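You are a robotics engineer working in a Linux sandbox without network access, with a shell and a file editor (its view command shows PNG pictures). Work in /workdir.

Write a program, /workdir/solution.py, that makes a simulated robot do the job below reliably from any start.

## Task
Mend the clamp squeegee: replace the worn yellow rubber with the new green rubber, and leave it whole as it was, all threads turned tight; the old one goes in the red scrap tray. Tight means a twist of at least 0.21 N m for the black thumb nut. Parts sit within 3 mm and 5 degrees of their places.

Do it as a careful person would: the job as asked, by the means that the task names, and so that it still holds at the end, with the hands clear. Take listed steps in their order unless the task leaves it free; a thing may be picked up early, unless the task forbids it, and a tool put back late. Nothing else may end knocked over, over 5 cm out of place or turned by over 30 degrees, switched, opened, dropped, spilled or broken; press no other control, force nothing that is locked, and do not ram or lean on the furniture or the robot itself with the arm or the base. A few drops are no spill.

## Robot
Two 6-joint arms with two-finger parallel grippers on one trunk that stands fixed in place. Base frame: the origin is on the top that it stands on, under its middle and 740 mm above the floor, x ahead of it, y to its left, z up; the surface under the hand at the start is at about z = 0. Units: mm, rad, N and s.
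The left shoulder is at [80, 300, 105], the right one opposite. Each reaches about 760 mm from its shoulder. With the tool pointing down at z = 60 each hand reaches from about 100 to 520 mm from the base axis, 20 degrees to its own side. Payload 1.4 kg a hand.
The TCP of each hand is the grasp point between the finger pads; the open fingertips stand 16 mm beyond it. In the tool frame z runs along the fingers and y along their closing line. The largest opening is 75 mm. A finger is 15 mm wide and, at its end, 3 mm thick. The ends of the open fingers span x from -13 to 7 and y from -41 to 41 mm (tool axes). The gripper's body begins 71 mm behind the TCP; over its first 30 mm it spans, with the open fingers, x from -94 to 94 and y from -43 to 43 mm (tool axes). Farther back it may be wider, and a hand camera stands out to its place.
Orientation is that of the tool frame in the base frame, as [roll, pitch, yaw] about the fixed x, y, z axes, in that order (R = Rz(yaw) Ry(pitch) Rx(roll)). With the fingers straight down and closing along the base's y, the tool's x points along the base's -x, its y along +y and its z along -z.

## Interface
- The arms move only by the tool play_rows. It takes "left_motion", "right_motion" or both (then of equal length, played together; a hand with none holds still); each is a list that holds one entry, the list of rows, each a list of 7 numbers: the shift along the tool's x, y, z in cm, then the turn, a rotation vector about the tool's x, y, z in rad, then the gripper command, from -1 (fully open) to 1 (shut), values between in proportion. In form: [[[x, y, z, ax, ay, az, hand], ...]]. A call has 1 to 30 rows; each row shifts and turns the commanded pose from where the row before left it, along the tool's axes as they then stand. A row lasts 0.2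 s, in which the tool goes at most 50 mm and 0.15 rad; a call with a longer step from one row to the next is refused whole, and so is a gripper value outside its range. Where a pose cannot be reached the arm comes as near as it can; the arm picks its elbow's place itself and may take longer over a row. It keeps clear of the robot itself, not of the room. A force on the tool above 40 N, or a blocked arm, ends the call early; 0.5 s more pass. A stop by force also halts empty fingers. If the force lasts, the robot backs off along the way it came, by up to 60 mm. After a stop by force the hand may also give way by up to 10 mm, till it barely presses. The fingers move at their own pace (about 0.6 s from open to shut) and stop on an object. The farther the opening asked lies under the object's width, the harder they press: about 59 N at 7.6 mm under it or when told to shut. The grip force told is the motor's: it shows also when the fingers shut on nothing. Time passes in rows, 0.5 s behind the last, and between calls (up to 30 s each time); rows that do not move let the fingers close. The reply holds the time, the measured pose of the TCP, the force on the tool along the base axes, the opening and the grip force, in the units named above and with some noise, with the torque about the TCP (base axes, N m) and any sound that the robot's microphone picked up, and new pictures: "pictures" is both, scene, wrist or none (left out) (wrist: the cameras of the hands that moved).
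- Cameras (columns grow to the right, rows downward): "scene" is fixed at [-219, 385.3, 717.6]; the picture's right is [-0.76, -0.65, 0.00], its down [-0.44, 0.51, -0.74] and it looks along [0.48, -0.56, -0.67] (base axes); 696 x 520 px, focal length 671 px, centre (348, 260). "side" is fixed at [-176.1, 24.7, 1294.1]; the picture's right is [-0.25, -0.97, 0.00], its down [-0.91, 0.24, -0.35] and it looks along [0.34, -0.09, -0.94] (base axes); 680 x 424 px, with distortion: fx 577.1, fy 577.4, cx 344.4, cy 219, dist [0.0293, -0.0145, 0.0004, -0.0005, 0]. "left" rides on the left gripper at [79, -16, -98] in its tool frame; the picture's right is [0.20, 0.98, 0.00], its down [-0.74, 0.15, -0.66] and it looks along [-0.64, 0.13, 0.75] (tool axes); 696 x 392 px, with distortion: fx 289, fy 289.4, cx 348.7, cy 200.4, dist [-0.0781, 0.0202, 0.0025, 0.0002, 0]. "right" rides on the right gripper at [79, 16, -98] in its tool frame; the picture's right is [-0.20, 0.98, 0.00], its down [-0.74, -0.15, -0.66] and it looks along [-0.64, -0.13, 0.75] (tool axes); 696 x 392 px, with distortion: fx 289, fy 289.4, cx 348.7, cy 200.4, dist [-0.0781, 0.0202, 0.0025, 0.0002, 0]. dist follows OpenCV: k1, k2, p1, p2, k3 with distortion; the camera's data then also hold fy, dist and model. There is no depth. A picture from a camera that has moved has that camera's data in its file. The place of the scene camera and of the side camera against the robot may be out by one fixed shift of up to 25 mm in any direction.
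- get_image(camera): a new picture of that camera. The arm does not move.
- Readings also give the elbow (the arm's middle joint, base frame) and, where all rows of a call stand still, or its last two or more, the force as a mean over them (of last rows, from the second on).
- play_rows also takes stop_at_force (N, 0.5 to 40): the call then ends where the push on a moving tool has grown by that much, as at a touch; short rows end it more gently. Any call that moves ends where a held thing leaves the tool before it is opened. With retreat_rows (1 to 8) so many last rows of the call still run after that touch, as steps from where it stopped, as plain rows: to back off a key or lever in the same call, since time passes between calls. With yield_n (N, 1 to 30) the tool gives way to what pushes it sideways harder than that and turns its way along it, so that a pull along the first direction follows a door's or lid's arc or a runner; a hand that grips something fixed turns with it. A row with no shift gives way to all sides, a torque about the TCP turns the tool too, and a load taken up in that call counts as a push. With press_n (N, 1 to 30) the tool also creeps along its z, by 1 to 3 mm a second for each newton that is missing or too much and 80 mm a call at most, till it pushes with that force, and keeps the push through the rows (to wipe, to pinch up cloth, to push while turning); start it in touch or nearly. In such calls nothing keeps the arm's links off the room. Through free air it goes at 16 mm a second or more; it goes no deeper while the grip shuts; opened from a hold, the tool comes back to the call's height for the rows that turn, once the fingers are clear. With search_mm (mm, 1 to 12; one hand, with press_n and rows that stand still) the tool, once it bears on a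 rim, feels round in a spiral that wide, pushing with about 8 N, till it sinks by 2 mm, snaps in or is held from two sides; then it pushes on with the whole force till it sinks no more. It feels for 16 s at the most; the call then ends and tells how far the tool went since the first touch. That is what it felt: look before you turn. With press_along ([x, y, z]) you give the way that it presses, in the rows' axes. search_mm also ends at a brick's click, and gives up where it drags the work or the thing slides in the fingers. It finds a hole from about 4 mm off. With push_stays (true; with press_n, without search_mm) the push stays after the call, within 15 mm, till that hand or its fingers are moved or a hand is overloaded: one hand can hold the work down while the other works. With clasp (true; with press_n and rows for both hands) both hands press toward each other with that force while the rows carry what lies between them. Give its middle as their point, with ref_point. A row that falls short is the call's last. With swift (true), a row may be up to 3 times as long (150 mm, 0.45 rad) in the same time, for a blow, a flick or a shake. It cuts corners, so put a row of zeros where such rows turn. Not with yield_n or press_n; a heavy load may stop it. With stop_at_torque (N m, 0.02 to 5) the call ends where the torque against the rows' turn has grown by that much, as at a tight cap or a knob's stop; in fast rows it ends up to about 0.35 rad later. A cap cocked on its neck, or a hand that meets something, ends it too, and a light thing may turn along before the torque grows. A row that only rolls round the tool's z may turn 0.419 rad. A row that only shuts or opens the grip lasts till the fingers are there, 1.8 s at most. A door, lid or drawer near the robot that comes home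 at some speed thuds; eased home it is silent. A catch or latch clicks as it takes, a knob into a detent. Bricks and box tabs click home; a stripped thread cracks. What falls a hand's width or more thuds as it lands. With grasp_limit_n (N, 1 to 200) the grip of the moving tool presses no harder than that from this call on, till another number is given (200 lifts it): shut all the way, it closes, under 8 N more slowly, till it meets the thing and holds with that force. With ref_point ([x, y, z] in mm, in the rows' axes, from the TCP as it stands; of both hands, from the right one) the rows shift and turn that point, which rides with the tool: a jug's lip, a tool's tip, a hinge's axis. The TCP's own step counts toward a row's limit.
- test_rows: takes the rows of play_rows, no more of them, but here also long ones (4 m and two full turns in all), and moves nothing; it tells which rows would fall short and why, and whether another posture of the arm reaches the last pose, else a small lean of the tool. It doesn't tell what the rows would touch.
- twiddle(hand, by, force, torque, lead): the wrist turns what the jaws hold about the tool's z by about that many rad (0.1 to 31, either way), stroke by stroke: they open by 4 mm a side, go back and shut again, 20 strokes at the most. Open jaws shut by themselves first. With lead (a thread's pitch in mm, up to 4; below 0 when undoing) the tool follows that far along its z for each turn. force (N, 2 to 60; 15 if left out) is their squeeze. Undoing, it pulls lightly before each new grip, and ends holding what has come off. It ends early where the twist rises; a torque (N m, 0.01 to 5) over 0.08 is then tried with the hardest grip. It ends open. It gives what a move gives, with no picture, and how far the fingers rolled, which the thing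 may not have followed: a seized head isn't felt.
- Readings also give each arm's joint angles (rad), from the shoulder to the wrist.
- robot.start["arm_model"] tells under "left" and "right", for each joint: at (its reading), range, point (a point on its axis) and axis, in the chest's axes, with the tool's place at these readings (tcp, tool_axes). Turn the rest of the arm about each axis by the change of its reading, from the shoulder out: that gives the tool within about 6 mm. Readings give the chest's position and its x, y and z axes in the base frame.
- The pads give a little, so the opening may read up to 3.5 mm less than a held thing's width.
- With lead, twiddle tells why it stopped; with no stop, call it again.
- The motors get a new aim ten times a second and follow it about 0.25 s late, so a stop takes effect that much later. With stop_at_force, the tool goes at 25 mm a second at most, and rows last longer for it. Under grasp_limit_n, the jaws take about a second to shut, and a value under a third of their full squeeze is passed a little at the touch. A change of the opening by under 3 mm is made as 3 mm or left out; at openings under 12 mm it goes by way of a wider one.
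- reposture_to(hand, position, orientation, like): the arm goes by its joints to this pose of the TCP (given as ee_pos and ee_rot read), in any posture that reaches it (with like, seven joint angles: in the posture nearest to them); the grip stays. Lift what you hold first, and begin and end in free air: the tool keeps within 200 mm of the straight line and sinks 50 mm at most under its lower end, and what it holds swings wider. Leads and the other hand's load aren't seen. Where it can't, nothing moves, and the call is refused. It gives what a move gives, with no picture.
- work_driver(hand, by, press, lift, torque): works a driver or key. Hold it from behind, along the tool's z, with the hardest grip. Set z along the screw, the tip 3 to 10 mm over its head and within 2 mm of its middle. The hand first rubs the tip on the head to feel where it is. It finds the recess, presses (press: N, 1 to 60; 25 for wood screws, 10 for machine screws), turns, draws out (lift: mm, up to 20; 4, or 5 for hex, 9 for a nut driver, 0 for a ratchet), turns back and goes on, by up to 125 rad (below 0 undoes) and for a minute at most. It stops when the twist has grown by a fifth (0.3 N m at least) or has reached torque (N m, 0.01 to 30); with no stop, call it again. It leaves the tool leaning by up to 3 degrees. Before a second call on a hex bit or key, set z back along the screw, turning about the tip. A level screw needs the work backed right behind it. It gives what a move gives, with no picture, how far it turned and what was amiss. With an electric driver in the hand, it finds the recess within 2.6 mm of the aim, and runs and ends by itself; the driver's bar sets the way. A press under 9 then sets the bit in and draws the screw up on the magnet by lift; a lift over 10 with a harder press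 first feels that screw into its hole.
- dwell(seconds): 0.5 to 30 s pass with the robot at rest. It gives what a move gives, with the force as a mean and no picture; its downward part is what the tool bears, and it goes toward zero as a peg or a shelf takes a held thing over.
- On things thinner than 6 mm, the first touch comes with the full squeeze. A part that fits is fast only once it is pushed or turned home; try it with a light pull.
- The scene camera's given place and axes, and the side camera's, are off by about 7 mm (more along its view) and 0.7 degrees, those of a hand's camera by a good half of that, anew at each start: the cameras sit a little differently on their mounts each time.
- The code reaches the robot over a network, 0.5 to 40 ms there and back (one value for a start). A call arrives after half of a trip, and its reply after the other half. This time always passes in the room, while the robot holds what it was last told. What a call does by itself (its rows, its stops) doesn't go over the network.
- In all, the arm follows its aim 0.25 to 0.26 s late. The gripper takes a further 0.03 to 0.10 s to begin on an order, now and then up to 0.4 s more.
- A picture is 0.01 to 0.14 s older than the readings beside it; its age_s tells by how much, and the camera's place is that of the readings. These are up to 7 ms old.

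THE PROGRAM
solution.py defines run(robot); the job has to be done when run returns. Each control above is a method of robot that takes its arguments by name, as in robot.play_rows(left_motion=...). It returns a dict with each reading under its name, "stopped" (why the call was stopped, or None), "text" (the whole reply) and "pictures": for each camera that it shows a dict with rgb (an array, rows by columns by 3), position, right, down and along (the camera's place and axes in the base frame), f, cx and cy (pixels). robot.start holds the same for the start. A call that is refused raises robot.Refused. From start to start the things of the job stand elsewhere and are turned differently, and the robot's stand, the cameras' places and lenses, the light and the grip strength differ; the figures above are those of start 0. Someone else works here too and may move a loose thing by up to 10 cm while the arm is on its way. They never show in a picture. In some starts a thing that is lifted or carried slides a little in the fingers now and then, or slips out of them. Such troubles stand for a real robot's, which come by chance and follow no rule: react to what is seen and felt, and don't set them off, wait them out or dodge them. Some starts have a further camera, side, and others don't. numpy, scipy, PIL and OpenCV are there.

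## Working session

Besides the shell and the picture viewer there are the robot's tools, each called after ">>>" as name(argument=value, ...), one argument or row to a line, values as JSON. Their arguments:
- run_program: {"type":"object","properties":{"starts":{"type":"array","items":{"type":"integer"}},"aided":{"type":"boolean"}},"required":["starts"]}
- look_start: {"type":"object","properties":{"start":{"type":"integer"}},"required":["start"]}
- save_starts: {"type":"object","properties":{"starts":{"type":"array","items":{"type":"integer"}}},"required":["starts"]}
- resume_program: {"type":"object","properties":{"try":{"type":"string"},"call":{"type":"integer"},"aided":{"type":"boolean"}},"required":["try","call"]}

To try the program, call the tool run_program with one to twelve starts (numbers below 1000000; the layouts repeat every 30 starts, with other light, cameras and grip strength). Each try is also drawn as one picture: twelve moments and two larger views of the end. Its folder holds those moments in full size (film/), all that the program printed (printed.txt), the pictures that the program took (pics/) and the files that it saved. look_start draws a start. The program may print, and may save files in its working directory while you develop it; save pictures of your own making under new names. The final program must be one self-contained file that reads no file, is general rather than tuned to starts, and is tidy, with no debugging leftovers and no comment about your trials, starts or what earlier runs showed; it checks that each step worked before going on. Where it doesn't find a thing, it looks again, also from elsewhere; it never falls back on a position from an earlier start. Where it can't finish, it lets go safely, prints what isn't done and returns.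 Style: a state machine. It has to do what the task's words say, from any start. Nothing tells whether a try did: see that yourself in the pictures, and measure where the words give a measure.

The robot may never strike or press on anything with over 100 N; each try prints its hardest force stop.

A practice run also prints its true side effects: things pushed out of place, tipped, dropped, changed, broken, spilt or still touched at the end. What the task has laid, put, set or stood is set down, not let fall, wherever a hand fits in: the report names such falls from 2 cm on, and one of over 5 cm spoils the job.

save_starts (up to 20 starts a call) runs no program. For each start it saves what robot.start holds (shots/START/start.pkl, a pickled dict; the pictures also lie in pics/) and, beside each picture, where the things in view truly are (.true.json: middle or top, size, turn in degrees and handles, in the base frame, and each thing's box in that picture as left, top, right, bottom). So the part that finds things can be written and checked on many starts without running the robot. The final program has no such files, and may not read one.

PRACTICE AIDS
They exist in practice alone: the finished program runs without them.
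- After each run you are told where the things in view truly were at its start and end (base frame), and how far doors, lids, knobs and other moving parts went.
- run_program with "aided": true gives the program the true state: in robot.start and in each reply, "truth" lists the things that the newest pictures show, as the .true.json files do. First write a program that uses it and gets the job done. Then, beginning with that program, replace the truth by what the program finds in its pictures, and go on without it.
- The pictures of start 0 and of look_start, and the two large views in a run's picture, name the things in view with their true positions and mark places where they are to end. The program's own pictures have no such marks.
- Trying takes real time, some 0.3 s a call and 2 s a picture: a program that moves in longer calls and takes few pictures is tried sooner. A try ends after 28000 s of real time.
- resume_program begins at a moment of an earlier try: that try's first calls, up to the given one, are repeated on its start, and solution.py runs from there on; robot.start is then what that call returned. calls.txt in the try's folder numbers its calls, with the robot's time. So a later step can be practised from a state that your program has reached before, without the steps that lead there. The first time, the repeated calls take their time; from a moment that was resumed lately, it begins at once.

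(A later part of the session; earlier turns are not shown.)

```bash
cd /workdir && sed -n 1,520p solution.py
```

```text
"""Mend the clamp squeegee: swap its worn yellow rubber for the new green one.

All places are kept in the board's frame: the origin lies on the table top, under the middle
between the two studs; x points to the handle's grip, y along the studs, z up (mm, rad).
The hand cameras tie the arms to that frame by fitting the parts' outlines to their pictures.
"""
from collections import namedtuple
from contextlib import suppress
from enum import Enum
from itertools import islice, product

import cv2
import numpy as np
from scipy import ndimage
from scipy.linalg import block_diag
from scipy.spatial import ConvexHull
from scipy.spatial.transform import Rotation

DEG = np.pi / 180


class Setback(Exception):
    """A step did not work out; `thing` is what has to be looked for before it is tried again."""

    def __init__(self, trouble, thing=None):
        super().__init__(f'the {thing.name} {trouble}' if thing else trouble)
        self.thing = thing


# ---------------------------------------------------------------- rigid transforms

def rigid(position, rotation):
    pose = np.eye(4)
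    pose[:3, :3], pose[:3, 3] = rotation, position
    return pose


def from_twist(twist):
    return rigid(twist[:3], cv2.Rodrigues(np.array(twist[3:], float))[0])


def to_twist(pose):
    return np.r_[pose[:3, 3], Rotation.from_matrix(pose[:3, :3]).as_rotvec()]


def at(x=0.0, y=0.0, z=0.0, yaw=0.0):
    return from_twist([x, y, z, 0, 0, yaw])


def leaned(angle):
    """A turn that tips the z axis toward x."""
    return from_twist([0, 0, 0, 0, angle, 0])


def inv(pose):
    return rigid(-pose[:3, :3].T @ pose[:3, 3], pose[:3, :3].T)


def adjoint(pose):
    """The matrix that turns a twist in the pose's own axes into one in the outer axes."""
    rotation = pose[:3, :3]
    return np.block([[rotation, np.cross(pose[:3, 3], rotation.T).T], [np.zeros((3, 3)), rotation]])


def spread(pose, xy, z, tilt, yaw):
    """A covariance of a pose, from deviations along the outer axes in mm and degrees."""
    axes = np.kron(np.eye(2), pose[:3, :3])
    return axes.T @ np.diag(np.square([xy, xy, z, tilt * DEG, tilt * DEG, yaw * DEG]) + 1e-10) @ axes


def apply(pose, points):
    return np.asarray(points) @ pose[:3, :3].T + pose[:3, 3]


def grid(area, z, step):
    xs, ys = np.meshgrid(np.arange(*area[:2], step), np.arange(*area[2:], step))
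    return np.dstack([xs, ys, np.full_like(xs, z)])


def yaw_of(pose):
    return np.arctan2(pose[1, 0] - pose[0, 1], pose[0, 0] + pose[1, 1])


def tilt_of(pose):
    return np.arccos(np.clip(pose[2, 2], -1, 1))


def slant_of(pose):
    """0 where its z axis is upright or level, 1 half way between."""
    return abs(np.sin(2 * tilt_of(pose)))


def tipped(pose):
    """How far its z axis is tipped toward x; upside down counts as tipped that way."""
    return wrap(np.arctan2(pose[0, 2], pose[2, 2]) - 1) + 1


def raised(pose, height):
    """The pose, lifted to that height if it is lower."""
    return at(z=max(0.0, height - pose[2, 3])) @ pose


def wrap(angle):
    return (angle + np.pi) % (2 * np.pi) - np.pi


def norm(vectors):
    return np.linalg.norm(vectors, axis=-1)


def unit(vectors):
    return vectors / norm(vectors)[..., None]


def count_near(pose, others):
    """How many of the other poses are all but the same as this one."""
    return sum(norm(to_twist(inv(other) @ pose) * [1, 1, 1, 40, 40, 40]) < 6 for other in others)


DOWN = np.diag([-1.0, 1.0, -1.0, 1.0])   # the tool pointing down, its camera looking along +x


# ---------------------------------------------------------------- pictures

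def ramp(value, zero, one):
    return np.clip((value - zero) / (one - zero), 0, 1)


def chroma(rgb):
    return norm(np.log((rgb + 4) / (rgb[..., 1:2] + 4)))


def looks_like(rgb, material):
    """How well colours match a material (0 to 1); '~name' stands for anything else."""
    if material[0] == '~':
        return 1 - looks_like(rgb, material[1:])
    green = rgb[..., 1] + 4
    r, b, light = np.log((rgb[..., 0] + 4) / green), np.log((rgb[..., 2] + 4) / green), green / 160
    ruddy = r + 0.45 * b
    if material == 'wood':
        return (ramp(r, .02, .08) * ramp(ruddy, .14, .07) * ramp(b, -.12, -.2)
                * ramp(b, -.8, -.62) * ramp(light, .35, .55))
    if material == 'mat':
        return ramp(r, .02, -.06) * ramp(r, -.45, -.3)
    if material == 'green':
        return ramp(r, -.18, -.3) * ramp(r + b, -.42, -.56)
    if material == 'red':
        return ramp(r, .5, .7) * ramp(b, -.6, -.45)
    if material == 'yellow':
        return ramp(b, -.48, -.62) * ramp(r, .42, .32) * ramp(r, 0, .1) * ramp(light, .35, .5)
    if material == 'brown':
        return ramp(ruddy, .04, .1) * ramp(r, .7, .55) * ramp(light, .85, .65)
    if material == 'black':
        return ramp(light, .62, .42) * ramp(ruddy, .12, .06) * ramp(r, -.2, -.1)
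    if material == 'metal':
        return ramp(b, -.24, -.12) * ramp(abs(r - .02), .16, .09) * ramp(light, .3, .45)
    if material == 'greyish':
        return ramp(b, -.34, -.24) * ramp(r, -.14, -.04) * ramp(r, .32, .22)
    if material == 'dark':   # black, or grey where it shines
        return np.maximum(looks_like(rgb, 'black'), looks_like(rgb, 'metal') * ramp(light, .95, .75))
    return np.ones_like(green)


class View:
    """One picture with its lens; `hidden` marks the pixels that the fingers cover.

    `gain` evens out the camera's brightness and colour cast, but leaves what is overexposed untinted.
    """

    def __init__(self, picture, gain=np.ones(3)):
        self.rgb = picture['rgb'].astype(np.float32)
        self.rgb *= gain + (gain[1] - gain) * ramp(self.rgb, 235, 255)
        self.size = np.array(self.rgb.shape[1::-1])
        self.focal = np.array([picture['f'], picture.get('fy', picture['f'])])
        self.centre = np.array([picture['cx'], picture['cy']])
        self.dist = picture.get('dist', np.zeros(5))
        axes = np.array([picture['right'], picture['down'], picture['along']]).T
        self.told_pose = rigid(picture['position'], Rotation.from_matrix(axes).as_matrix())
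        self.hidden = np.zeros(self.rgb.shape[:2], np.uint8)

    def project(self, points):
        """Pixels of points given in the camera's axes."""
        xy = np.clip(points[..., :2] / np.maximum(points[..., 2:], 1e-3), -2, 2)
        x, y = xy[..., 0], xy[..., 1]
        k1, k2, p1, p2, k3 = self.dist
        r2 = x * x + y * y
        radial = 1 + r2 * (k1 + r2 * (k2 + r2 * k3))
        bent = [x * radial + 2 * p1 * x * y + p2 * (r2 + 2 * x * x),
                y * radial + 2 * p2 * x * y + p1 * (r2 + 2 * y * y)]
        return np.stack(bent, axis=-1) * self.focal + self.centre

    def colours(self, pixels):
        return cv2.remap(self.rgb, pixels.astype(np.float32), None, cv2.INTER_LINEAR,
                         borderMode=cv2.BORDER_REPLICATE)

    def sees(self, pixels):
        return cv2.remap(self.hidden, pixels.astype(np.float32), None, cv2.INTER_NEAREST,
                         borderMode=cv2.BORDER_CONSTANT, borderValue=255) == 0

    def hide_beyond(self, camera, area):
        """Hide whatever does not show against that area of the table."""
        points = apply(inv(camera), grid(area, 0, 3.0))
        columns, rows = self.project(points[points[..., 2] > 20]).T
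        shown = np.histogram2d(rows, columns, [np.arange(size + 1) for size in self.size[::-1]])[0]
        self.hidden[~ndimage.maximum_filter(shown > 0, 9)] = 255

    def find_edges(self, pixels, normals, inner, outer, window):
        """Offset along each normal to the best edge from `inner` to `outer`, its quality and its contrast."""
        steps = np.arange(-window - 3, window + 3.01, 0.5)
        line = pixels[:, None] + steps[None, :, None] * normals[:, None]
        across = (normals[:, ::-1] * [-1, 1])[:, None]
        profile = sum(self.colours(line + shift * across) for shift in (-1.2, 0, 1.2)) / 3
        seen = self.sees(line)
        smooth = ndimage.uniform_filter1d(profile, 3, axis=1)
        inside, outside = smooth[:, 2:-10], smooth[:, 10:-2]
        change = (outside - inside) / (norm(outside - inside)[..., None] + 1e-6)
        slope = 2 * ndimage.gaussian_filter1d(profile, 1.4, axis=1, order=1)
        before, here, after = [(slope[:, 6 + k:len(steps) - 6 + k] * change).sum(2) for k in (-1, 0, 1)]
        if outer == 'lighter':
            beyond = ramp(outside[..., 1] / (inside[..., 1] + 1), 1.08, 1.25)
        else:
            beyond = looks_like(outside, outer)
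        within = looks_like(inside, inner)
        if inner in ('yellow', 'green', 'red'):   # paled by a sheen, they still outdo the tint of what lies beyond
            tint = (inside + 4) / (outside + 4)
            within = np.maximum(within, 0.6 * looks_like(inside * tint / tint[..., 1:2], inner))
        elif (inner, outer) == ('metal', 'any'):   # tinted by what it mirrors, it is still greyer than that
            within = np.maximum(within, 0.6 * ramp(chroma(inside), 0.42, 0.3) * ramp(chroma(outside) - chroma(inside), 0, 0.06))
        quality = (within * beyond
                   * ramp(here / ramp(inside.max(2), -60, 100), 1.5, 6) * (here >= before) * (here > after)
                   * (seen[:, 2:-10] & seen[:, 6:-6] & seen[:, 10:-2]))
        offsets = steps[6:-6]
        contrast = quality * np.sqrt(np.maximum(here, 0))
        best = np.arange(len(pixels)), np.argmax(contrast * (1 - 0.4 * (offsets / window) ** 2), axis=1)
        fine = 0.25 * (after - before)[best] / np.maximum((2 * here - before - after)[best], 1e-6)
        return offsets[best[1]] + np.clip(fine, -0.25, 0.25), quality[best], contrast[best]


class Shape:
    """A convex solid or flat face whose outline shows as an edge from `inner` to `outer`.

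    A face shows only on the side from which its corners run anticlockwise; a hole not from a low angle.
    """

    def __init__(self, vertices, inner=None, outer='any', noise=0.5, kind='side', hollow=False):
        self.vertices = np.array(vertices, float)
        self.inner, self.outer, self.noise, self.kind = inner, outer, noise, kind
        self.middle = self.vertices.mean(axis=0)
        self.flat = np.linalg.matrix_rank(self.vertices - self.middle, 1e-6) < 3
        self.hollow, self.solid = hollow, not (self.flat or hollow)
        if self.flat:
            order = np.arange(len(self.vertices))
            self.edges = np.c_[order, np.roll(order, -1)]
            self.normal = unit(np.cross(*np.diff(self.vertices[:3], axis=0)))
            return
        hull = ConvexHull(self.vertices)
        self.planes = hull.equations
        self.walls = np.unique(self.planes.round(6), axis=0)
        creases = [(np.delete(corners, k), (face, other))
                   for face, corners in enumerate(hull.simplices)
                   for k, other in enumerate(hull.neighbors[face])
                   if other > face and abs(self.planes[face] - self.planes[other]).max() > 1e-6]
        self.edges, self.faces = map(np.array, zip(*creases))

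    def outline(self, view, pose):
        """Points on the outline as seen with `pose` in the camera, their pixels and normals."""
        eye = inv(pose)[:, 3]
        if self.flat:
            facing = self.normal @ unit(eye[:3] - self.middle) > 0.35 * (self.kind == 'hole')
            edges = self.edges if facing else self.edges[:0]
        else:
            facing = self.planes @ eye > 0
            edges = self.edges[facing[self.faces[:, 0]] != facing[self.faces[:, 1]]]
        first, last = self.vertices[edges[:, 0]], self.vertices[edges[:, 1]]
        counts = np.ceil(norm(last - first) / 0.7).astype(int)
        edge = np.repeat(np.arange(len(edges)), counts)
        rank = np.arange(len(edge)) - (np.cumsum(counts) - counts)[edge] + 0.5
        step = (last - first)[edge] / counts[edge, None]
        points = first[edge] + rank[:, None] * step
        pixels = view.project(apply(pose, points))
        along = view.project(apply(pose, points + step)) - pixels
        in_picture = (apply(pose, points)[:, 2] > 20) & ((pixels > 3) & (pixels < view.size - 4)).all(1)
        length = norm(along) * in_picture
        spacing = np.clip(length.sum() / 24, 1, 4)
        keep = np.diff(np.cumsum(length) // spacing, prepend=0) > 0
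        points, pixels = points[keep], pixels[keep]
        normals = along[keep, ::-1] * [-1, 1] / length[keep, None]
        outward = pixels - view.project(apply(pose, points + 0.01 * (self.middle - points)))
        return points, pixels, normals * np.sign((normals * outward).sum(1))[:, None]

    def covers(self, eye, points, margin):
        """Which of the points this solid, grown by `margin`, hides from the eye."""
        height = self.walls[:, :3] @ eye + self.walls[:, 3] - margin
        rate = (points - eye) @ self.walls[:, :3].T
        cut = -height / np.where(abs(rate) < 1e-9, 1e-9, rate)
        enter, leave = np.where(rate < 0, cut, 0).max(1), np.where(rate >= 0, cut, 9).min(1)
        return (enter < leave) & (enter < 1)


def box(x0, x1, y0, y1, z0, z1, radius=0.0):
    corners = np.array([(x, y, z) for x in (x0 + radius, x1 - radius)
                        for y in (y0 + radius, y1 - radius) for z in (z0 + radius, z1 - radius)])
    if not radius:
        return corners
    angles = np.linspace(0, np.pi / 2, 5)
    octant = np.unique(np.round([(np.cos(e) * np.cos(a), np.cos(e) * np.sin(a), np.sin(e))
                                 for e in angles for a in angles], 9), axis=0)
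    return np.vstack([c + radius * octant * np.sign(c - corners.mean(0)) for c in corners])


def rectangle(x0, x1, y0, y1, z):
    return [(x0, y0, z), (x1, y0, z), (x1, y1, z), (x0, y1, z)]


def circle(x, y, z, radius):
    angles = np.arange(24) * np.pi / 12
    return np.c_[x + radius * np.cos(angles), y + radius * np.sin(angles), np.full(24, z)]


def cylinder(x, y, z0, z1, radius):
    return np.vstack([circle(x, y, z0, radius), circle(x, y, z1, radius)])


# ---------------------------------------------------------------- the things of the job

BOARD_TOP, PLATE_TOP, RUBBER_TOP, BAR_TOP, STUD_TOP = 9.0, 17.0, 26.0, 38.0, 46.0
BOARD_SIZE, BARE_BOARD = (-160, 120, -370, 370), (-150, -45, -140, 290)
BOARD_COLOUR = np.array([203, 169, 119])
TRAY_FLOOR = 4.0
STUDS = (-60.0, 60.0)
GROOVE = 32.0            # the middle of the gap between the rubber and the handle's grip
HARDEST = 200            # as a limit on the squeeze: none
LEANS = (-0.83, 0.56)    # how far the hand can lean over the board, toward its camera and away from it
ENOUGH_POINTS = 24       # of an outline, to judge it by
FAIR, GOOD, SURE = 0.36, 0.7, 0.85   # shares of an outline that a picture bears out


def over_board(points, margin):
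    low, high = np.reshape(BOARD_SIZE, (2, 2)).T
    return ((points[:, :2] > low + margin) & (points[:, :2] < high - margin)).all(1)


def shares(kinds, fitting):
    """For each kind of outline that shows, the share of its points that fit."""
    return {kind: fitting[kinds == kind].mean() for kind in set(kinds) if np.sum(kinds == kind) >= 8}


class Thing:
    """A rigid thing: its shapes, and its `marks` (a material and a face each) to find it by from afar."""
    middle, postures = at(), [at()]   # the postures are the ways it may be turned under a mark

    def __init__(self, name, pose, marks, shapes):
        self.name, self.pose, self.marks, self.shapes = name, pose, marks, shapes
        self.corners = np.vstack([shape.vertices for shape in shapes])
        self.holder = None   # while an arm holds it, `pose` is given in that arm's tool frame
        self.match = 0.0     # how well the last picture bore out its outline, from 0 to 1
        self.lost = False    # whether it was missed where it should have shown
        self.alarms = []     # poses at which it was not seen well enough
        self.doubt = self.spread(1, 0, 0, 0.4)

    @property
    def seen(self):
        return self.match > FAIR

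    def place(self):
        return self.holder.tool() @ self.pose if self.holder else self.pose

    def bottom(self):
        return apply(self.place(), self.corners)[:, 2].min()

    def resting(self, posture, x, y, floor):
        """Its pose when turned so, with its middle over that place on a floor of that height."""
        foot = np.r_[(posture @ self.middle)[:2, 3], apply(posture, self.corners)[:, 2].min()]
        return at(*[x, y, floor] - foot) @ posture

    def leeway(self, posture):
        """By how much it may differ from a guess in that posture: along the board, up, in tilt and in yaw."""
        return 6, 1, 0.3, 3

    def face_up(self, pose):
        """Of the poses in which it looks the same as in this one, the most upright."""
        return pose

    def spread(self, *deviations):
        return spread(self.place(), *deviations)

    def unsettle(self, *deviations):
        self.doubt = self.doubt + self.spread(*deviations)

    def distance(self, points):
        """How far each set of points stays from it; below zero, one is inside it or beneath it."""
        place = self.place()
        solids = [shape.walls[shape.walls[:, :3] @ place[2, :3] > -0.9] for shape in self.shapes if shape.solid]
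        return np.min([(apply(inv(place), points) @ walls[:, :3].T + walls[:, 3]).max(-1).min(-1) for walls in solids], 0)

    def showing(self, eye, up):
        """The shapes whose outlines may show, given the eye and the way up in its own axes."""
        return [shape for shape in self.shapes if shape.inner]

    def judge(self, points, kinds, fitting):
        """Its ends or holes have to fit as well as its sides, or a shift along it would pass unnoticed."""
        fits = shares(np.where(abs(points[:, 1]) > self.corners[:, 1].max() - 4, 'end', kinds), fitting)
        along = [fits[kind] for kind in ('end', 'hole') if kind in fits] or [GOOD]
        return min(fits.get('side', 0), 0.7 * max(along) + 0.3 * min(along))


class Board(Thing):
    def __init__(self):
        face = rectangle(*BOARD_SIZE, BOARD_TOP)
        cleats = [box(x0, x1, side * y0, side * y1, BOARD_TOP, 15) for side in (-1, 1)
                  for x0, x1, y0, y1 in ((-26.5, -16.5, 65, 95), (35, 85, 101.5, 111.5))]
        rests = [box(x - 4, x + 4, 305, 345, BOARD_TOP, PLATE_TOP) for x in (-60, 20)]
        super().__init__('board', at(), [('wood', face)],
                         [Shape(face, 'wood', 'mat', 0.4), *map(Shape, cleats + rests)])

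    def spread(self, *deviations):
        """The board is the frame of all places, so there is no doubt about its own."""
        return super().spread(0, 0, 0, 0)

    def judge(self, points, kinds, fitting):
        return fitting.mean()


class Handle(Thing):
    def __init__(self):
        studs = [Shape(cylinder(0, y, PLATE_TOP, STUD_TOP, 2.8)) for y in STUDS]
        super().__init__('handle', at(), [('brown', rectangle(49, 90, -100, 100, 35))], [
            Shape(box(48.7, 89.6, -99.7, 99.7, 18.5, 38.4, 6.6), 'brown', '~brown', 1.2),
            Shape(rectangle(-15, 90, -100, 100, PLATE_TOP - 0.2), 'metal', '~metal'),
            Shape(box(-15, 90, -100, 100, BOARD_TOP, PLATE_TOP)), Shape(box(50, 91, -99, 99, 16, 25)), *studs])

    def judge(self, points, kinds, fitting):
        """Its ends melt into the cleats that hold it."""
        return fitting.mean()


class Tray(Thing):
    def __init__(self):
        walls = [box(*extent, 0, 21.5) for side in (-1, 1)
                 for extent in ((side * 50, side * 54, -122, 122), (-52, 52, side * 120, side * 124))]
        super().__init__('scrap tray', at(-20, -270, BOARD_TOP, -np.pi / 2),
                         [('red', rectangle(-55, 55, -125, 125, 16))],
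                         [Shape(box(-55.2, 55.2, -125.3, 125.3, 0, 22, 3.4), 'red', '~red', 1.4, hollow=True),
                          Shape(box(-52, 52, -122, 122, 1, TRAY_FLOOR)), *map(Shape, walls)])


class Part(Thing):
    """A thing to pick up; its origin is on its underside, in the middle between its holes.

    `grasp` is the tool's pose on it for fitting it, and `parking` where it is laid aside if there is room.
    """
    stud = 0.0   # where along the handle its origin belongs
    squeeze = HARDEST
    thickness: float
    breadth: float

    def span(self, grasp):
        """The opening that the fingers read when they hold it so: across its faces or across its edges."""
        return (self.thickness if abs(grasp[2, 1]) > 0.7 else self.breadth) - 1

    def is_held_by_faces(self):
        return abs(self.pose[1, 2]) > 0.7

    def grasps(self):
        """The ways to hold it as it lies, each with how far it falls short of the best."""
        raise NotImplementedError

    def set_on(self, place):
        """The poses, best first, in which its holder may let go of it for it to end up on that place."""
        raise NotImplementedError

    def conform(self, opening):
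        """Take the shape and the pose that it has between fingers this far apart."""

    def slides(self):
        """The poses to which it may have slid between the fingers."""
        if self.is_held_by_faces():   # it is seen too nearly edge-on to tell
            return [self.pose]
        shifts = [*map(at, (0, -7, 7, -16, 16, -26, 26)), at(z=6), *map(leaned, (-0.2, 0.2, -0.45, 0.45))]
        return [shift @ self.pose for shift in shifts]


class Strip(Part):
    """A flat strip with two holes. It may lie flat, lean on something or stand on a long edge."""
    holes = [(0, y, 0) for y in STUDS]
    PINCH = 8.0   # how far beyond the TCP the pads bear on it
    facing = 1    # which way along its y axis the hand's camera looks while it is fitted

    def __init__(self, name, pose, material, edges, thickness):
        self.material, self.thickness, self.breadth = material, thickness, edges[1] - edges[0]
        self.middle = at(np.mean(edges), 0, thickness / 2)
        super().__init__(name, pose, [(material, rectangle(*edges, -100, 100, thickness))], self.outlines(*edges))
        self.postures = [at(yaw=yaw) @ leaned(roll * DEG) for roll in (0, 30, -30, 60, -60, 89, -89)
                         for yaw in ((0, np.pi) if sum(edges) else (0,))]

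    @property
    def grasp(self):
        return at(self.middle[0, 3], -5 * self.facing, self.grasp_height, self.facing * np.pi / 2) @ DOWN

    def outlines(self, *edges):
        raise NotImplementedError

    def hole_outlines(self, material, noise):
        return [Shape(circle(0, y, z, 3.7)[::way], 'any', material, noise, 'hole')
                for y in STUDS for z, way in ((self.thickness, 1), (0, -1))]

    def leeway(self, posture):
        return 6, 8, 7, 3

    def face_up(self, pose):
        return pose if pose[2, 2] > 0 else pose @ from_twist([0, 0, self.thickness, np.pi, 0, 0])

    def grasps(self):
        """Grips across its edges or, where it is steep, across its faces, which square up to the pads."""
        roll, choices = np.arctan2(-self.pose[2, 0], self.pose[2, 2]), []
        by_edges = 0, self.grasp_height - self.thickness / 2, 0.78 * self.thickness / self.breadth
        by_faces = -np.copysign(np.pi / 2, roll), self.breadth / 2, 0.7
        for turn, reach, most_skew in (by_edges, by_faces):
            for skew in {np.clip(roll + turn, -lean, lean) - roll - turn for lean in (0.7, 0.5, 0.25, 0)}:
                pinch = self.middle @ leaned(turn) @ at(z=reach - self.PINCH) @ leaned(skew)
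```

```bash
cd /workdir && sed -n 520,1010p solution.py
```

```text
                pinch = self.middle @ leaned(turn) @ at(z=reach - self.PINCH) @ leaned(skew)
                choices += [(4 * abs(turn) + 6 * abs(skew) / most_skew + abs(y) / 15 + yaw / 9 + 1.5 * rise,
                             pinch @ at(0, y - 5 * self.facing, self.PINCH + rise, self.facing * np.pi / 2 + yaw) @ DOWN)
                            for y, yaw, rise in product(range(-60, 61, 15), (0, np.pi), (0, 2, 4)) if abs(skew) < most_skew]
        return choices

    def can_be_fitted_with(self, grasp):
        miss = to_twist(inv(self.grasp) @ grasp)
        return norm(miss[:3]) < 3 and norm(miss[3:]) < 0.15

    def set_on(self, place):
        """Held by its faces, it is stood on its lower edge, leaning so that it falls flat."""
        if not self.is_held_by_faces():
            return [place]
        side = np.sign(self.pose[2, 0])
        edge = at(self.middle[0, 3] + side * self.breadth / 2)
        return [place @ edge @ leaned(side * (np.arctan2(self.breadth, self.thickness) - 0.28)) @ inv(edge)]

    def conform(self, opening):
        by_faces = opening < self.breadth - 6
        half = np.clip(np.inf if by_faces else opening + self.give, self.breadth - 4, self.breadth) / 2
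        self.shapes = self.outlines(self.middle[0, 3] - half, self.middle[0, 3] + half)
        if self.holder:
            across = self.pose[:3, 2 if by_faces else 0]
            turn = from_twist([0, 0, self.PINCH, *np.cross(across, [0, np.sign(across[1]), 0])])
            squared = turn @ at(z=-self.PINCH) @ self.pose
            self.pose = at(y=-(squared @ self.middle)[1, 3]) @ squared


class Rubber(Strip):
    grasp_height, squeeze, give = 16.5, 20, 0.15
    parking = at(-100, 145, BOARD_TOP)

    def __init__(self, name, pose, colour):
        super().__init__(name, pose, colour, (-35, 15), 9)

    def outlines(self, *edges):
        colour = self.material
        return [Shape(box(*edges, -100, 100, 0, 9), colour, '~' + colour), *self.hole_outlines(colour, 0.8)]


class Bar(Strip):
    grasp_height, give = 17.5, 3.5
    parking = at(-20, -165, BOARD_TOP, -np.pi / 2)

    def __init__(self):
        super().__init__('clamp bar', at(z=RUBBER_TOP), 'metal', (-14, 14), 12)
        self.marks += [('greyish', rectangle(-14, 14, -100, 100, 12)), ('metal', rectangle(-6, 6, -100, 100, 28))]

    def outlines(self, *edges):
        flanks = [apply(self.middle @ leaned(side * np.pi / 2), rectangle(-6, 6, -100, 100, 13.8)) for side in (-1, 1)]
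        faces = [Shape(face, 'metal') for face in (rectangle(*edges, -100, 100, 11.8), *flanks)]
        return [Shape(box(*edges, -100, 100, 0, 12), 'any'), *faces, *self.hole_outlines('greyish', 0.5)]

    def showing(self, eye, up):
        """A face does not show while it mirrors the board, nor the whole body while that lies flat."""
        body, *faces = self.shapes
        bright = [face for face in faces if (2 * (face.normal @ eye) * face.normal - eye) @ up > 0]
        return bright + [body] * int(up[2] < np.cos(20 * DEG))


class Nut(Part):
    """A knurled disc on a narrow hub. It may lie upright, upside down, aslant or on its rim."""
    thickness, breadth = 16.4, 27.8
    holes, middle, grasp = [(0, 0, 0)], at(z=10.2), at(-3.5, 0, 19.5) @ DOWN
    postures = [at(yaw=yaw * DEG) @ leaned(tilt * DEG) for tilt, step in ((0, 360), (180, 360), (90, 36), (40, 60), (140, 60))
                for yaw in range(0, 360, step)]

    def __init__(self, name, stud):
        marks = [(material, circle(0, 0, 12, 15)) for material in ('~wood', 'black')]
        super().__init__(name, at(0, stud, BAR_TOP), marks, [
            Shape(cylinder(0, 0, 4.7, 15.7, 13.7), 'any', 'lighter', 1.2),
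            Shape(cylinder(0, 0, 0.2, 4.7, 7), 'any', 'lighter', 1.2, 'hub'),
            Shape(circle(0, 0, 15.9, 13.5), 'dark', noise=0.8),
            Shape(circle(0, 0, 4.6, 13.5)[::-1], 'dark', noise=0.8),
            Shape(circle(0, 0, 16, 3.15), 'any', 'lighter', kind='hole'),
            Shape(circle(0, 0, 1.1, 3.15)[::-1], 'any', 'lighter', kind='hole', hollow=True)])
        self.stud, self.parking = stud, at(-70, stud / 2 - 15, BOARD_TOP)

    def leeway(self, posture):
        return 6, 2 + 3 * slant_of(posture), 1 + 10 * slant_of(posture), 15

    def showing(self, eye, up):
        """Its hole is not dark where one looks through it."""
        return [shape for shape in self.shapes if shape.kind != 'hole' or norm(eye[:2]) > 0.22 * abs(eye[2])]

    def judge(self, points, kinds, fitting):
        """Part of a nut's rim may melt into its shadow; its hole or its hub tells it from a shadow."""
        fits = shares(kinds, fitting)
        if 'hole' in fits:
            return min(fits['hole'], fitting.mean() + 0.1)
        return min(fits.get('hub', 0.9 * fitting.mean() ** 3), fitting.mean())

    def flipped(self):
        """Its place if it were the other way up."""
        middle = self.place() @ self.middle
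        return self.resting(middle @ leaned(np.pi), *middle[:2, 3], self.bottom())

    def grasps(self):
        """Grips across the rim, or across the faces in case it has rolled up to something.

        A grip that leans the way the nut is tipped leaves more room to right it.
        """
        middle, axis, turns = (self.pose @ self.middle)[:3, 3], self.pose[:3, 2], []
        for yaw in np.arctan2(axis[1], axis[0]) + np.arange(0, 360, 180 if norm(axis[:2]) > 0.25 else 15) * DEG:
            for lean in (-0.35, 0, 0.3, LEANS[1]):
                lean_to_right = lean - tipped(at(yaw=-yaw) @ self.pose)
                left_over = abs(np.clip(lean_to_right, *LEANS) - lean_to_right)
                turns.append((20 * left_over + 9 * abs(lean), at(yaw=yaw) @ leaned(lean)))
            if abs(axis[2]) < 0.25:
                turns.append((14, at(*-2 * axis, yaw + np.pi / 2)))
        return [(cost + rise / 2, inv(self.pose) @ at(*middle + [0, 0, rise]) @ turn @ inv(self.middle) @ self.grasp)
                for (cost, turn), rise in product(turns, (0, 2, 4, 6))]

    def can_be_fitted_with(self, grasp):
        return tilt_of(grasp @ DOWN) < 8 * DEG

    def set_on(self, place):
        """It is set as nearly upright as the hand can lean."""
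        roll, lean = 0, np.clip(-tipped(DOWN @ self.pose), *LEANS)
        if self.is_held_by_faces():
            roll, lean = np.copysign(0.5, self.pose[1, 2]), 0
        posture = from_twist([0, 0, 0, roll, lean, 0]) @ DOWN @ self.pose
        yaws = self.holder.bearing(place) + np.linspace(-1.9, 1.9, 21)
        yaws = yaws[np.argsort(0.1 * abs(yaws - yaws.mean()) + abs(lean * np.cos(yaws)))]
        return [self.resting(at(yaw=yaw) @ posture, *place[:3, 3]) for yaw in yaws]


# ---------------------------------------------------------------- the arms

class Chain:
    """The joints of one arm, as the robot describes them."""
    LEAST_ELBOW = 0.48   # any straighter, and the arm is hard to steer

    def __init__(self, model, chest):
        self.used = [i for i, axis in enumerate(model['axis']) if norm(axis) > 0.5]
        self.home = np.array(model['at'])[self.used]
        self.low, self.high = np.array(model['range'])[self.used].T + [[0.045], [-0.045]]
        self.low[2] = self.LEAST_ELBOW
        self.points = apply(chest, np.array(model['point'])[self.used])
        axes = np.array(model['axis'])[self.used] @ chest[:3, :3].T
        self.axes = unit(axes)
        tool_axes = Rotation.from_matrix(np.array(model['tool_axes']).T).as_matrix()
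        self.tool = chest @ rigid(model['tcp'], tool_axes)

    def narrow(self, joint, reading):
        """Keep a joint short of a reading at which it has met its end."""
        if abs(reading - self.low[joint]) < 0.12:
            self.low[joint] = reading + 0.025
        if abs(reading - self.high[joint]) < 0.12:
            self.high[joint] = reading - 0.025

    def forward(self, joints, with_jacobian=False):
        pose, axes, points = np.eye(4), [], []
        for axis, point, turn in zip(self.axes, self.points, joints - self.home):
            axes.append(pose[:3, :3] @ axis)
            points.append(apply(pose, point))
            rotation = cv2.Rodrigues(axis * turn)[0]
            pose = pose @ rigid(point - rotation @ point, rotation)
        pose = pose @ self.tool
        if with_jacobian:
            return pose, np.c_[np.cross(axes, pose[:3, 3] - np.array(points)), axes].T
        return pose

    def inverse(self, goal, joints, offsets=0.0, slack=0.0):
        """Joint readings for a pose; at a joint's limit the tool leans rather than miss the place."""
        weight, low, high = np.array([1, 1, 1, 40, 40, 40]), self.low - slack, self.high + slack
        for _ in range(40):
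            pose, jacobian = self.forward(joints + offsets, True)
            turn = Rotation.from_matrix(goal[:3, :3] @ pose[:3, :3].T).as_rotvec()
            error = np.r_[goal[:3, 3] - pose[:3, 3], turn] * weight
            free = np.ones(6, bool)
            for _ in range(2):
                part = jacobian * weight[:, None] * free
                step = np.linalg.solve(part.T @ part + 4 * np.eye(6), part.T @ error)
                free = ~(((joints <= low) & (step < 0)) | ((joints >= high) & (step > 0)))
            joints = np.clip(joints + step / max(1, abs(step).max() / 0.25), low, high)
            if abs(step).max() < 2e-5:
                break
        return joints


# The outline of the finger on the tool's +y side, y counted from its pad.
FINGER = np.array([[-43.1, 1.66, -27.35], [-7.1, -0.19, 13.56], [4.59, 0.32, 15.41],
                   [5.75, 2.74, 14.96], [5.95, 7.5, -12.71], [6.12, 25.0, -55.0]])
FINGER_ROOT = np.array([[7.0, 27.0, -58.0], [7.0, 28.0, -75.0], [-60.0, 0.0, -75.0]])
HAND_BODY = box(-94, 94, -43, 43, -150, -71)
FULL_OPENING = 75.0
SLIGHT_LEAN = 1.5 * DEG
SHIVER, ELBOW_ROOM = np.array([1, 1, -1, 1, 1, 1]), np.array([0, 0, 0.02, 0, 0, 0])
FELL_SHORT = 'fell short of its aim'


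def fingers(points, opening):
    """Points of one finger, placed on both."""
    return [(points + [0, opening / 2, 0]) * [1, side, 1] for side in (-1, 1)]


def hand_points(opening):
    """Points on the fingers' edges, the hand's heel and its camera, which are what may run into things."""
    edge = np.vstack([[-92, 0, -52], FINGER[0], [-11, 0, 16], [6, 0, 16], FINGER[3:]])
    heel = [(x, y, -52) for x in (-92, -84) for y in range(-45, 46, 9)]
    camera = [(x, y, z) for x, z in ((88, -93), (102, -107)) for y in range(-30, 31, 10)]
    return np.vstack([*fingers(np.vstack(np.linspace(edge[:-1], edge[1:], 10)), opening), heel, camera])


class Arm:
    """One arm: where its tool truly is on the board, and how to bring it somewhere else.

    `errors` holds the six joints' offsets from their readings, then the board's x, y, z and yaw
    in the base frame. `lag` is how far each joint's command is ahead of the joint by friction.
    """
    ERROR_START = np.r_[np.full(6, 2.5 * DEG), 20, 20, 1.5, 2 * DEG]
    ERROR_DRIFT = np.r_[np.array([0.2, 0.1, 0.1, 0.12, 0.15, 0.1]) * DEG, 0.1, 0.1, 0.1, 0]

    def __init__(self, robot, side):
        self.robot, self.side = robot, side
        start = robot.start
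        self.chain = Chain(start['arm_model'][side], rigid(start['chest position'], np.array(start['chest axes']).T))
        self.assume_board(at())
        self.friction = np.array([0.25, 0.55, 0.47, 0.3, 0.32, 0.38]) * DEG
        self.lag, self.unsure = np.zeros(6), 30.0
        self.opening = FULL_OPENING
        self.note(start)
        self.command = self.plan = self.rest = self.sighted_at = self.joints
        self.load, self.gain = None, np.ones(3)
        self.mount = inv(self.chain.forward(self.joints)) @ View(start['pictures'][side]).told_pose

    def note(self, reply):
        """Take in the readings of a reply."""
        def reading(name):
            return np.array(reply[f'{self.side}_{name}'])
        pose = rigid(reading('ee_pos'), Rotation.from_euler('xyz', reading('ee_rot')).as_matrix())
        self.joints = self.chain.inverse(pose, reading('joint angles')[self.chain.used], slack=0.2)
        self.width, self.force, self.twist = float(reading('grip_width')), reading('ft_force'), reading('moment')[2]
        self.reply = reply
        return reply

    def tool(self, errors=None, joints=None):
        errors = self.errors if errors is None else errors
        joints = self.joints if joints is None else joints
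        return inv(at(*errors[6:])) @ self.chain.forward(joints + errors[:6])

    def camera(self):
        return self.tool() @ self.mount

    def joints_for(self, pose, near):
        return self.chain.inverse(at(*self.errors[6:]) @ pose, near, self.errors[:6])

    def aim(self):
        return self.tool(joints=self.plan)

    def assume_board(self, pose):
        self.errors = np.r_[np.zeros(6), pose[:3, 3], yaw_of(pose)]
        self.doubt = np.diag(self.ERROR_START ** 2)

    def grown_doubt(self):
        """The covariance of `errors`, which grows with the way gone since the last picture."""
        way = norm((self.joints - self.sighted_at) * [1, 1, 1, 1, 1, 0.3])
        return self.doubt + np.diag(np.square(self.ERROR_DRIFT * (0.7 + min(way, 2))))

    def is_out(self):
        return abs(self.plan - self.rest).max() > 0.15

    def grips(self):
        return -4.5 < self.width - self.load.span(inv(self.load.pose)) < 14

    def way_to(self, pose):
        """From the arm's foot to a place, as seen from above."""
        return pose[:2, 3] - apply(inv(at(*self.errors[6:])), self.chain.points[0])[:2]

    def is_handy(self, pose):
        return 150 < norm(self.way_to(pose)) < 440

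    def bearing(self, pose):
        """The direction on the board from the arm's foot to a place: the middle of the wrist's range."""
        return np.arctan2(*self.way_to(pose)[::-1])

    def heading(self, pose):
        """A tool pose's yaw, counted so that it does not jump within the wrist's range."""
        return self.bearing(pose) + wrap(yaw_of(pose @ DOWN) - self.bearing(pose))

    def between(self, start, goal, step, turn):
        """Tool poses on the straight way from `start` to `goal`, at most that far apart."""
        ends = [np.r_[pose[:3, 3], self.heading(pose), to_twist(at(yaw=-self.heading(pose)) @ pose @ DOWN)[3:]]
                for pose in (start, goal)]
        way = ends[1] - ends[0]
        count = int(np.ceil(max(1, norm(way[:3]) / step, norm(way[3:]) / turn)))
        return [at(*row[:4]) @ from_twist([0, 0, 0, *row[4:]]) @ DOWN for row in np.linspace(*ends, count + 1)[1:]]

    def posture_for(self, pose):
        return self.joints_for(pose, np.r_[self.bearing(pose) + self.errors[9], self.rest[1:]])

    def attained(self, pose):
        """The pose that the tool takes when it is sent there; at the end of its reach it leans outward."""
        return self.tool(joints=self.posture_for(pose))

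    def shortfall(self, pose):
        """The angle by which the tool misses a pose, beyond what does no harm."""
        return max(0.0, norm(to_twist(inv(pose) @ self.attained(pose))[3:]) - SLIGHT_LEAN)

    def reaches(self, pose, lean=SLIGHT_LEAN):
        """Whether the tool gets there, leaning by no more than that.

        It has to stay clear of the robot's body, of the other arm and of the leaflet that leans behind the board.
        """
        if norm(self.way_to(pose)) < 140 or (apply(pose, HAND_BODY) @ [1, 0, -0.85]).max() > 135:
            return False
        joints = self.posture_for(pose)
        miss = to_twist(inv(pose) @ self.tool(joints=joints))
        sideways = abs(self.chain.forward(joints)[1, 3] - self.chain.points[0, 1])
        if norm(miss[:3]) > 3 or norm(miss[3:]) > lean or sideways > 460:
            return False
        step = to_twist(inv(self.chain.forward(self.command)) @ self.chain.forward(joints + ELBOW_ROOM))
        return "robot's body" not in self.robot.test_rows(**self.motion([step]))['text']

    def reaches_with_load(self, goal):
        return self.reaches(goal @ inv(self.load.pose))

    def attained_with_load(self, goal):
        """The pose in which the load comes to rest on the floor of its goal."""
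        part = self.load
        posture = self.attained(goal @ inv(part.pose)) @ part.pose
        return part.resting(posture, *(goal @ part.middle)[:2, 3], apply(goal, part.corners)[:, 2].min())

    def overhang(self, goal):
        """How far the fingertips stand out below the load when that is at its goal."""
        hand = apply(goal @ inv(self.load.pose), hand_points(self.width))
        return max(0.0, apply(goal, self.load.corners)[:, 2].min() - hand[:, 2].min())

    def view(self):
        """The hand camera's picture, with the fingers masked."""
        if self.side not in self.reply['pictures']:
            self.reply = dict(self.reply, pictures=self.robot.get_image(camera=self.side)['pictures'])
        view = View(self.reply['pictures'][self.side], self.gain)
        body = np.array([[7, -70, -66], [7, 0, -66], [7, 70, -66], [7, 70, -95], [7, -70, -95]])
        for outline in [*fingers(np.vstack([FINGER, FINGER_ROOT]), self.width), body]:
            corners = view.project(apply(inv(self.mount), outline)).round().astype(np.int32)
            cv2.fillPoly(view.hidden, [corners], 255)
        view.hidden = cv2.dilate(view.hidden, np.ones((5, 5), np.uint8))
        return view

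    def calibrate_colours(self):
        """Find the gains under which the camera shows the bare part of the board in its own colour."""
        self.gain = np.ones(3)
        view, points = self.view(), apply(inv(self.camera()), grid(BARE_BOARD, BOARD_TOP, 4.0))
        pixels = view.project(points)
        colours = view.colours(pixels)[view.sees(pixels) & (points[..., 2] > 20)]
        wood = colours[colours[:, 0] > colours[:, 1]]
        tints = (wood / (wood[:, 1:2] + 1e-3))[wood[:, 0] < 248]
        if len(tints) > 50:
            self.gain = BOARD_COLOUR / np.median(tints, axis=0) / np.median(wood[:, 1])

    def calibrate_mount(self):
        """Find how the camera sits on the hand from the outline of the fingers."""
        view = self.view()
        view.hidden[:] = 0
        counts = [20, 5, 2, 10, 20]
        piece = np.repeat(np.arange(5), counts)
        share = np.concatenate([np.arange(1, n + 1) / (n + 1) for n in counts])[:, None]
        points, ahead = [np.vstack(fingers(FINGER[piece] + part * np.diff(FINGER, axis=0)[piece], self.width))
                         for part in (share, share + 0.01)]
        sides = np.repeat([-1, 1], len(piece))[:, None]
        scale = np.array([3, 3, 3, 0.003, 0.003, 0.003])
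        told = inv(self.chain.forward(self.joints)) @ view.told_pose

        def pixels(shift, which=points):
            return view.project(apply(inv(told @ from_twist(shift * scale)), which))

        shift = np.zeros(6)
        for window in (28, 16, 8, 4, 3):
            normals = unit(pixels(shift, ahead) - pixels(shift))[:, ::-1] * [1, -1] * sides
            offsets, quality, _ = view.find_edges(pixels(shift), normals, 'black', '~black', window)
            found = pixels(shift) + offsets[:, None] * normals
            for _ in range(4):
                misses = ((pixels(shift) - found) * normals).sum(1)
                slopes = np.array([((pixels(shift + nudge) - pixels(shift)) * normals).sum(1) * 1e3
                                   for nudge in 1e-3 * np.eye(6)])
                weighted = slopes * 2 * (quality > 0.3) / (1 + (4 * misses / window) ** 2) ** 2
                shift = shift - np.linalg.solve(weighted @ slopes.T + np.eye(6), weighted @ misses + shift)
        self.mount = told @ from_twist(shift * scale)
        return np.mean((quality > 0.3) & (abs(misses) < 0.8))

    def motion(self, steps):
        grip = float(np.clip(1 - 2 * self.opening / FULL_OPENING, -1, 1))
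        return {f'{self.side}_motion': [[[*(step * [.1, .1, .1, 1, 1, 1]).tolist(), grip] for step in steps]]}

    def play(self, commands, opening=None, rest=1, look=False, **options):
        """Send the joints through `commands`; returns why the robot stopped early, if it did."""
        self.opening = self.opening if opening is None else opening
        poses = [self.chain.forward(self.command)]
        for last, joints in zip([self.command, *commands], commands):
            twist = to_twist(inv(poses[-1]) @ self.chain.forward(joints)) / (3 if options.get('swift') else 1)
            count = 1 + int(max(norm(twist[:3]) / 46, norm(twist[3:]) / 0.14))
            poses += map(self.chain.forward, np.linspace(last, joints, count + 1)[1:])
        steps = [to_twist(inv(a) @ b) for a, b in zip(poses, poses[1:])] + [np.zeros(6)] * rest
        self.command = commands[-1] if len(commands) else self.command
        for first in range(0, len(steps), 30):
            pictures = 'wrist' if look and first + 30 >= len(steps) else 'none'
            reply = self.note(self.robot.play_rows(**self.motion(steps[first:first + 30]), pictures=pictures, **options))
            for joint, reading in enumerate(self.joints):
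                if f'{joint + 1} at its end' in reply['text']:
                    self.chain.narrow(joint, reading)
            if reply['stopped'] or 'out of reach' in reply['text']:
                self.command = self.joints
                return reply['stopped'] or FELL_SHORT
        return None

    def route(self, goals, step, turn):
        """Commands along straight lines through the goals, ahead by what friction holds back."""
        commands = []
        for start, goal in zip([self.aim(), *goals], goals):
            for pose in self.between(start, goal, step, turn):
                joints = self.joints_for(pose, self.plan)
                self.lag = np.clip(self.lag + 3 * (joints - self.plan), -self.friction, self.friction)
                self.plan = joints
                commands.append(joints + self.lag)
        return commands

    def resync(self, scatter=6.0):
        """In free air, learn from where the joints came to rest where the command stands."""
        share = self.unsure / (self.unsure + scatter)
        self.plan = self.plan + share * (self.joints - self.plan)
        self.command = self.plan + self.lag
        self.unsure *= 1 - share

    def move(self, *goals, step=25.0, turn=0.11, settle=False, free=True, **options):
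        """Go through the goals. To settle, a fading shiver then frees the joints of their friction."""
        before = self.plan
        commands = self.route(goals, step, turn)
        self.unsure += 0.2 + 15 * np.sum((self.plan - before)[:5] ** 2)
        if settle:
            commands += [self.plan + (-1) ** k * size * self.friction * SHIVER
                         for k, size in enumerate(np.linspace(2.6, 0, 10))]
            self.lag = np.zeros(6)
        stopped = self.play(commands, **options)
        if stopped == FELL_SHORT:   # back off, or the next move falls short as well
            way = [before, *commands]
            self.play([way[max(0, norm(way - self.joints).argmin() - 1)]])
        if stopped:
            self.plan, self.lag, self.unsure = self.command, np.zeros(6), 100.0
            if 'stop_at_torque' not in options:
                raise Setback(f'the {self.side} arm {stopped}')
        elif free:
            self.resync(1.0 if settle else 6.0)
        return stopped

    def grip(self, opening, **options):
        self.move(opening=opening, free=False, **options)


# ---------------------------------------------------------------- what the cameras tell

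NARROW, WIDE, WIDEST = (8, 4, 2.5), (20, 12, 6, 3, 2.5), (40, 30, 20, 12, 8, 4, 2.5)   # search windows, pixels
SEARCH_AREA = (-230, 150, -440, 440)
Edges = namedtuple('Edges', 'points pixels normals weights contrast noise kinds')


def spot(sights, marks, area, yaws, cell, count=1):
    """The likeliest poses of a pattern of marks within an area, in the frame of the cameras' poses.

    The pictures are laid flat at each mark's height, and the pattern is tried at every place and yaw.
    """
    reach = int(max(norm(np.array(face)[:, :2]).max() for _, face in marks) / cell) + 8
    xs, ys = [np.arange(low - reach * cell, high + reach * cell, cell) for low, high in (area[:2], area[2:])]
    ground = np.dstack(np.meshgrid(xs, ys))
    plans = []
    for material, face in marks:
        votes, voters = 0, 0
        for view, camera in sights:
            points = apply(inv(camera), np.insert(ground, 2, face[0][2], axis=2))
            pixels = view.project(points)
            shown = view.sees(pixels) & (points[..., 2] > 20)
            votes += shown * (1.3 * looks_like(view.colours(pixels), material) - 0.3)
            voters += shown
        plans.append(np.float32(votes / np.maximum(voters, 1)))
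    best, best_yaw = -np.inf, 0
    for yaw in yaws:
        score = 0
        for plan, (_, face) in zip(plans, marks):
            stencil = np.zeros((2 * reach + 1,) * 2, np.float32)
            cv2.fillPoly(stencil, [np.int32(16 * (apply(at(yaw=yaw), face)[:, :2] / cell + reach))], 1, shift=4)
            rim = cv2.dilate(stencil, np.ones((9, 9), np.uint8)) - stencil
            score += cv2.matchTemplate(plan, stencil - 0.6 * rim, cv2.TM_CCORR) / stencil.sum() / len(marks)
        best, best_yaw = np.maximum(best, score), np.where(score > best, yaw, best_yaw)
    found = []
    for _ in range(count):
        row, column = np.unravel_index(np.argmax(best), best.shape)
        if best[row, column] > 0.1:
            found.append(at(xs[column + reach], ys[row + reach], 0, best_yaw[row, column]))
        cv2.circle(best, (int(column), int(row)), int(18 / cell), -1, -1)
```

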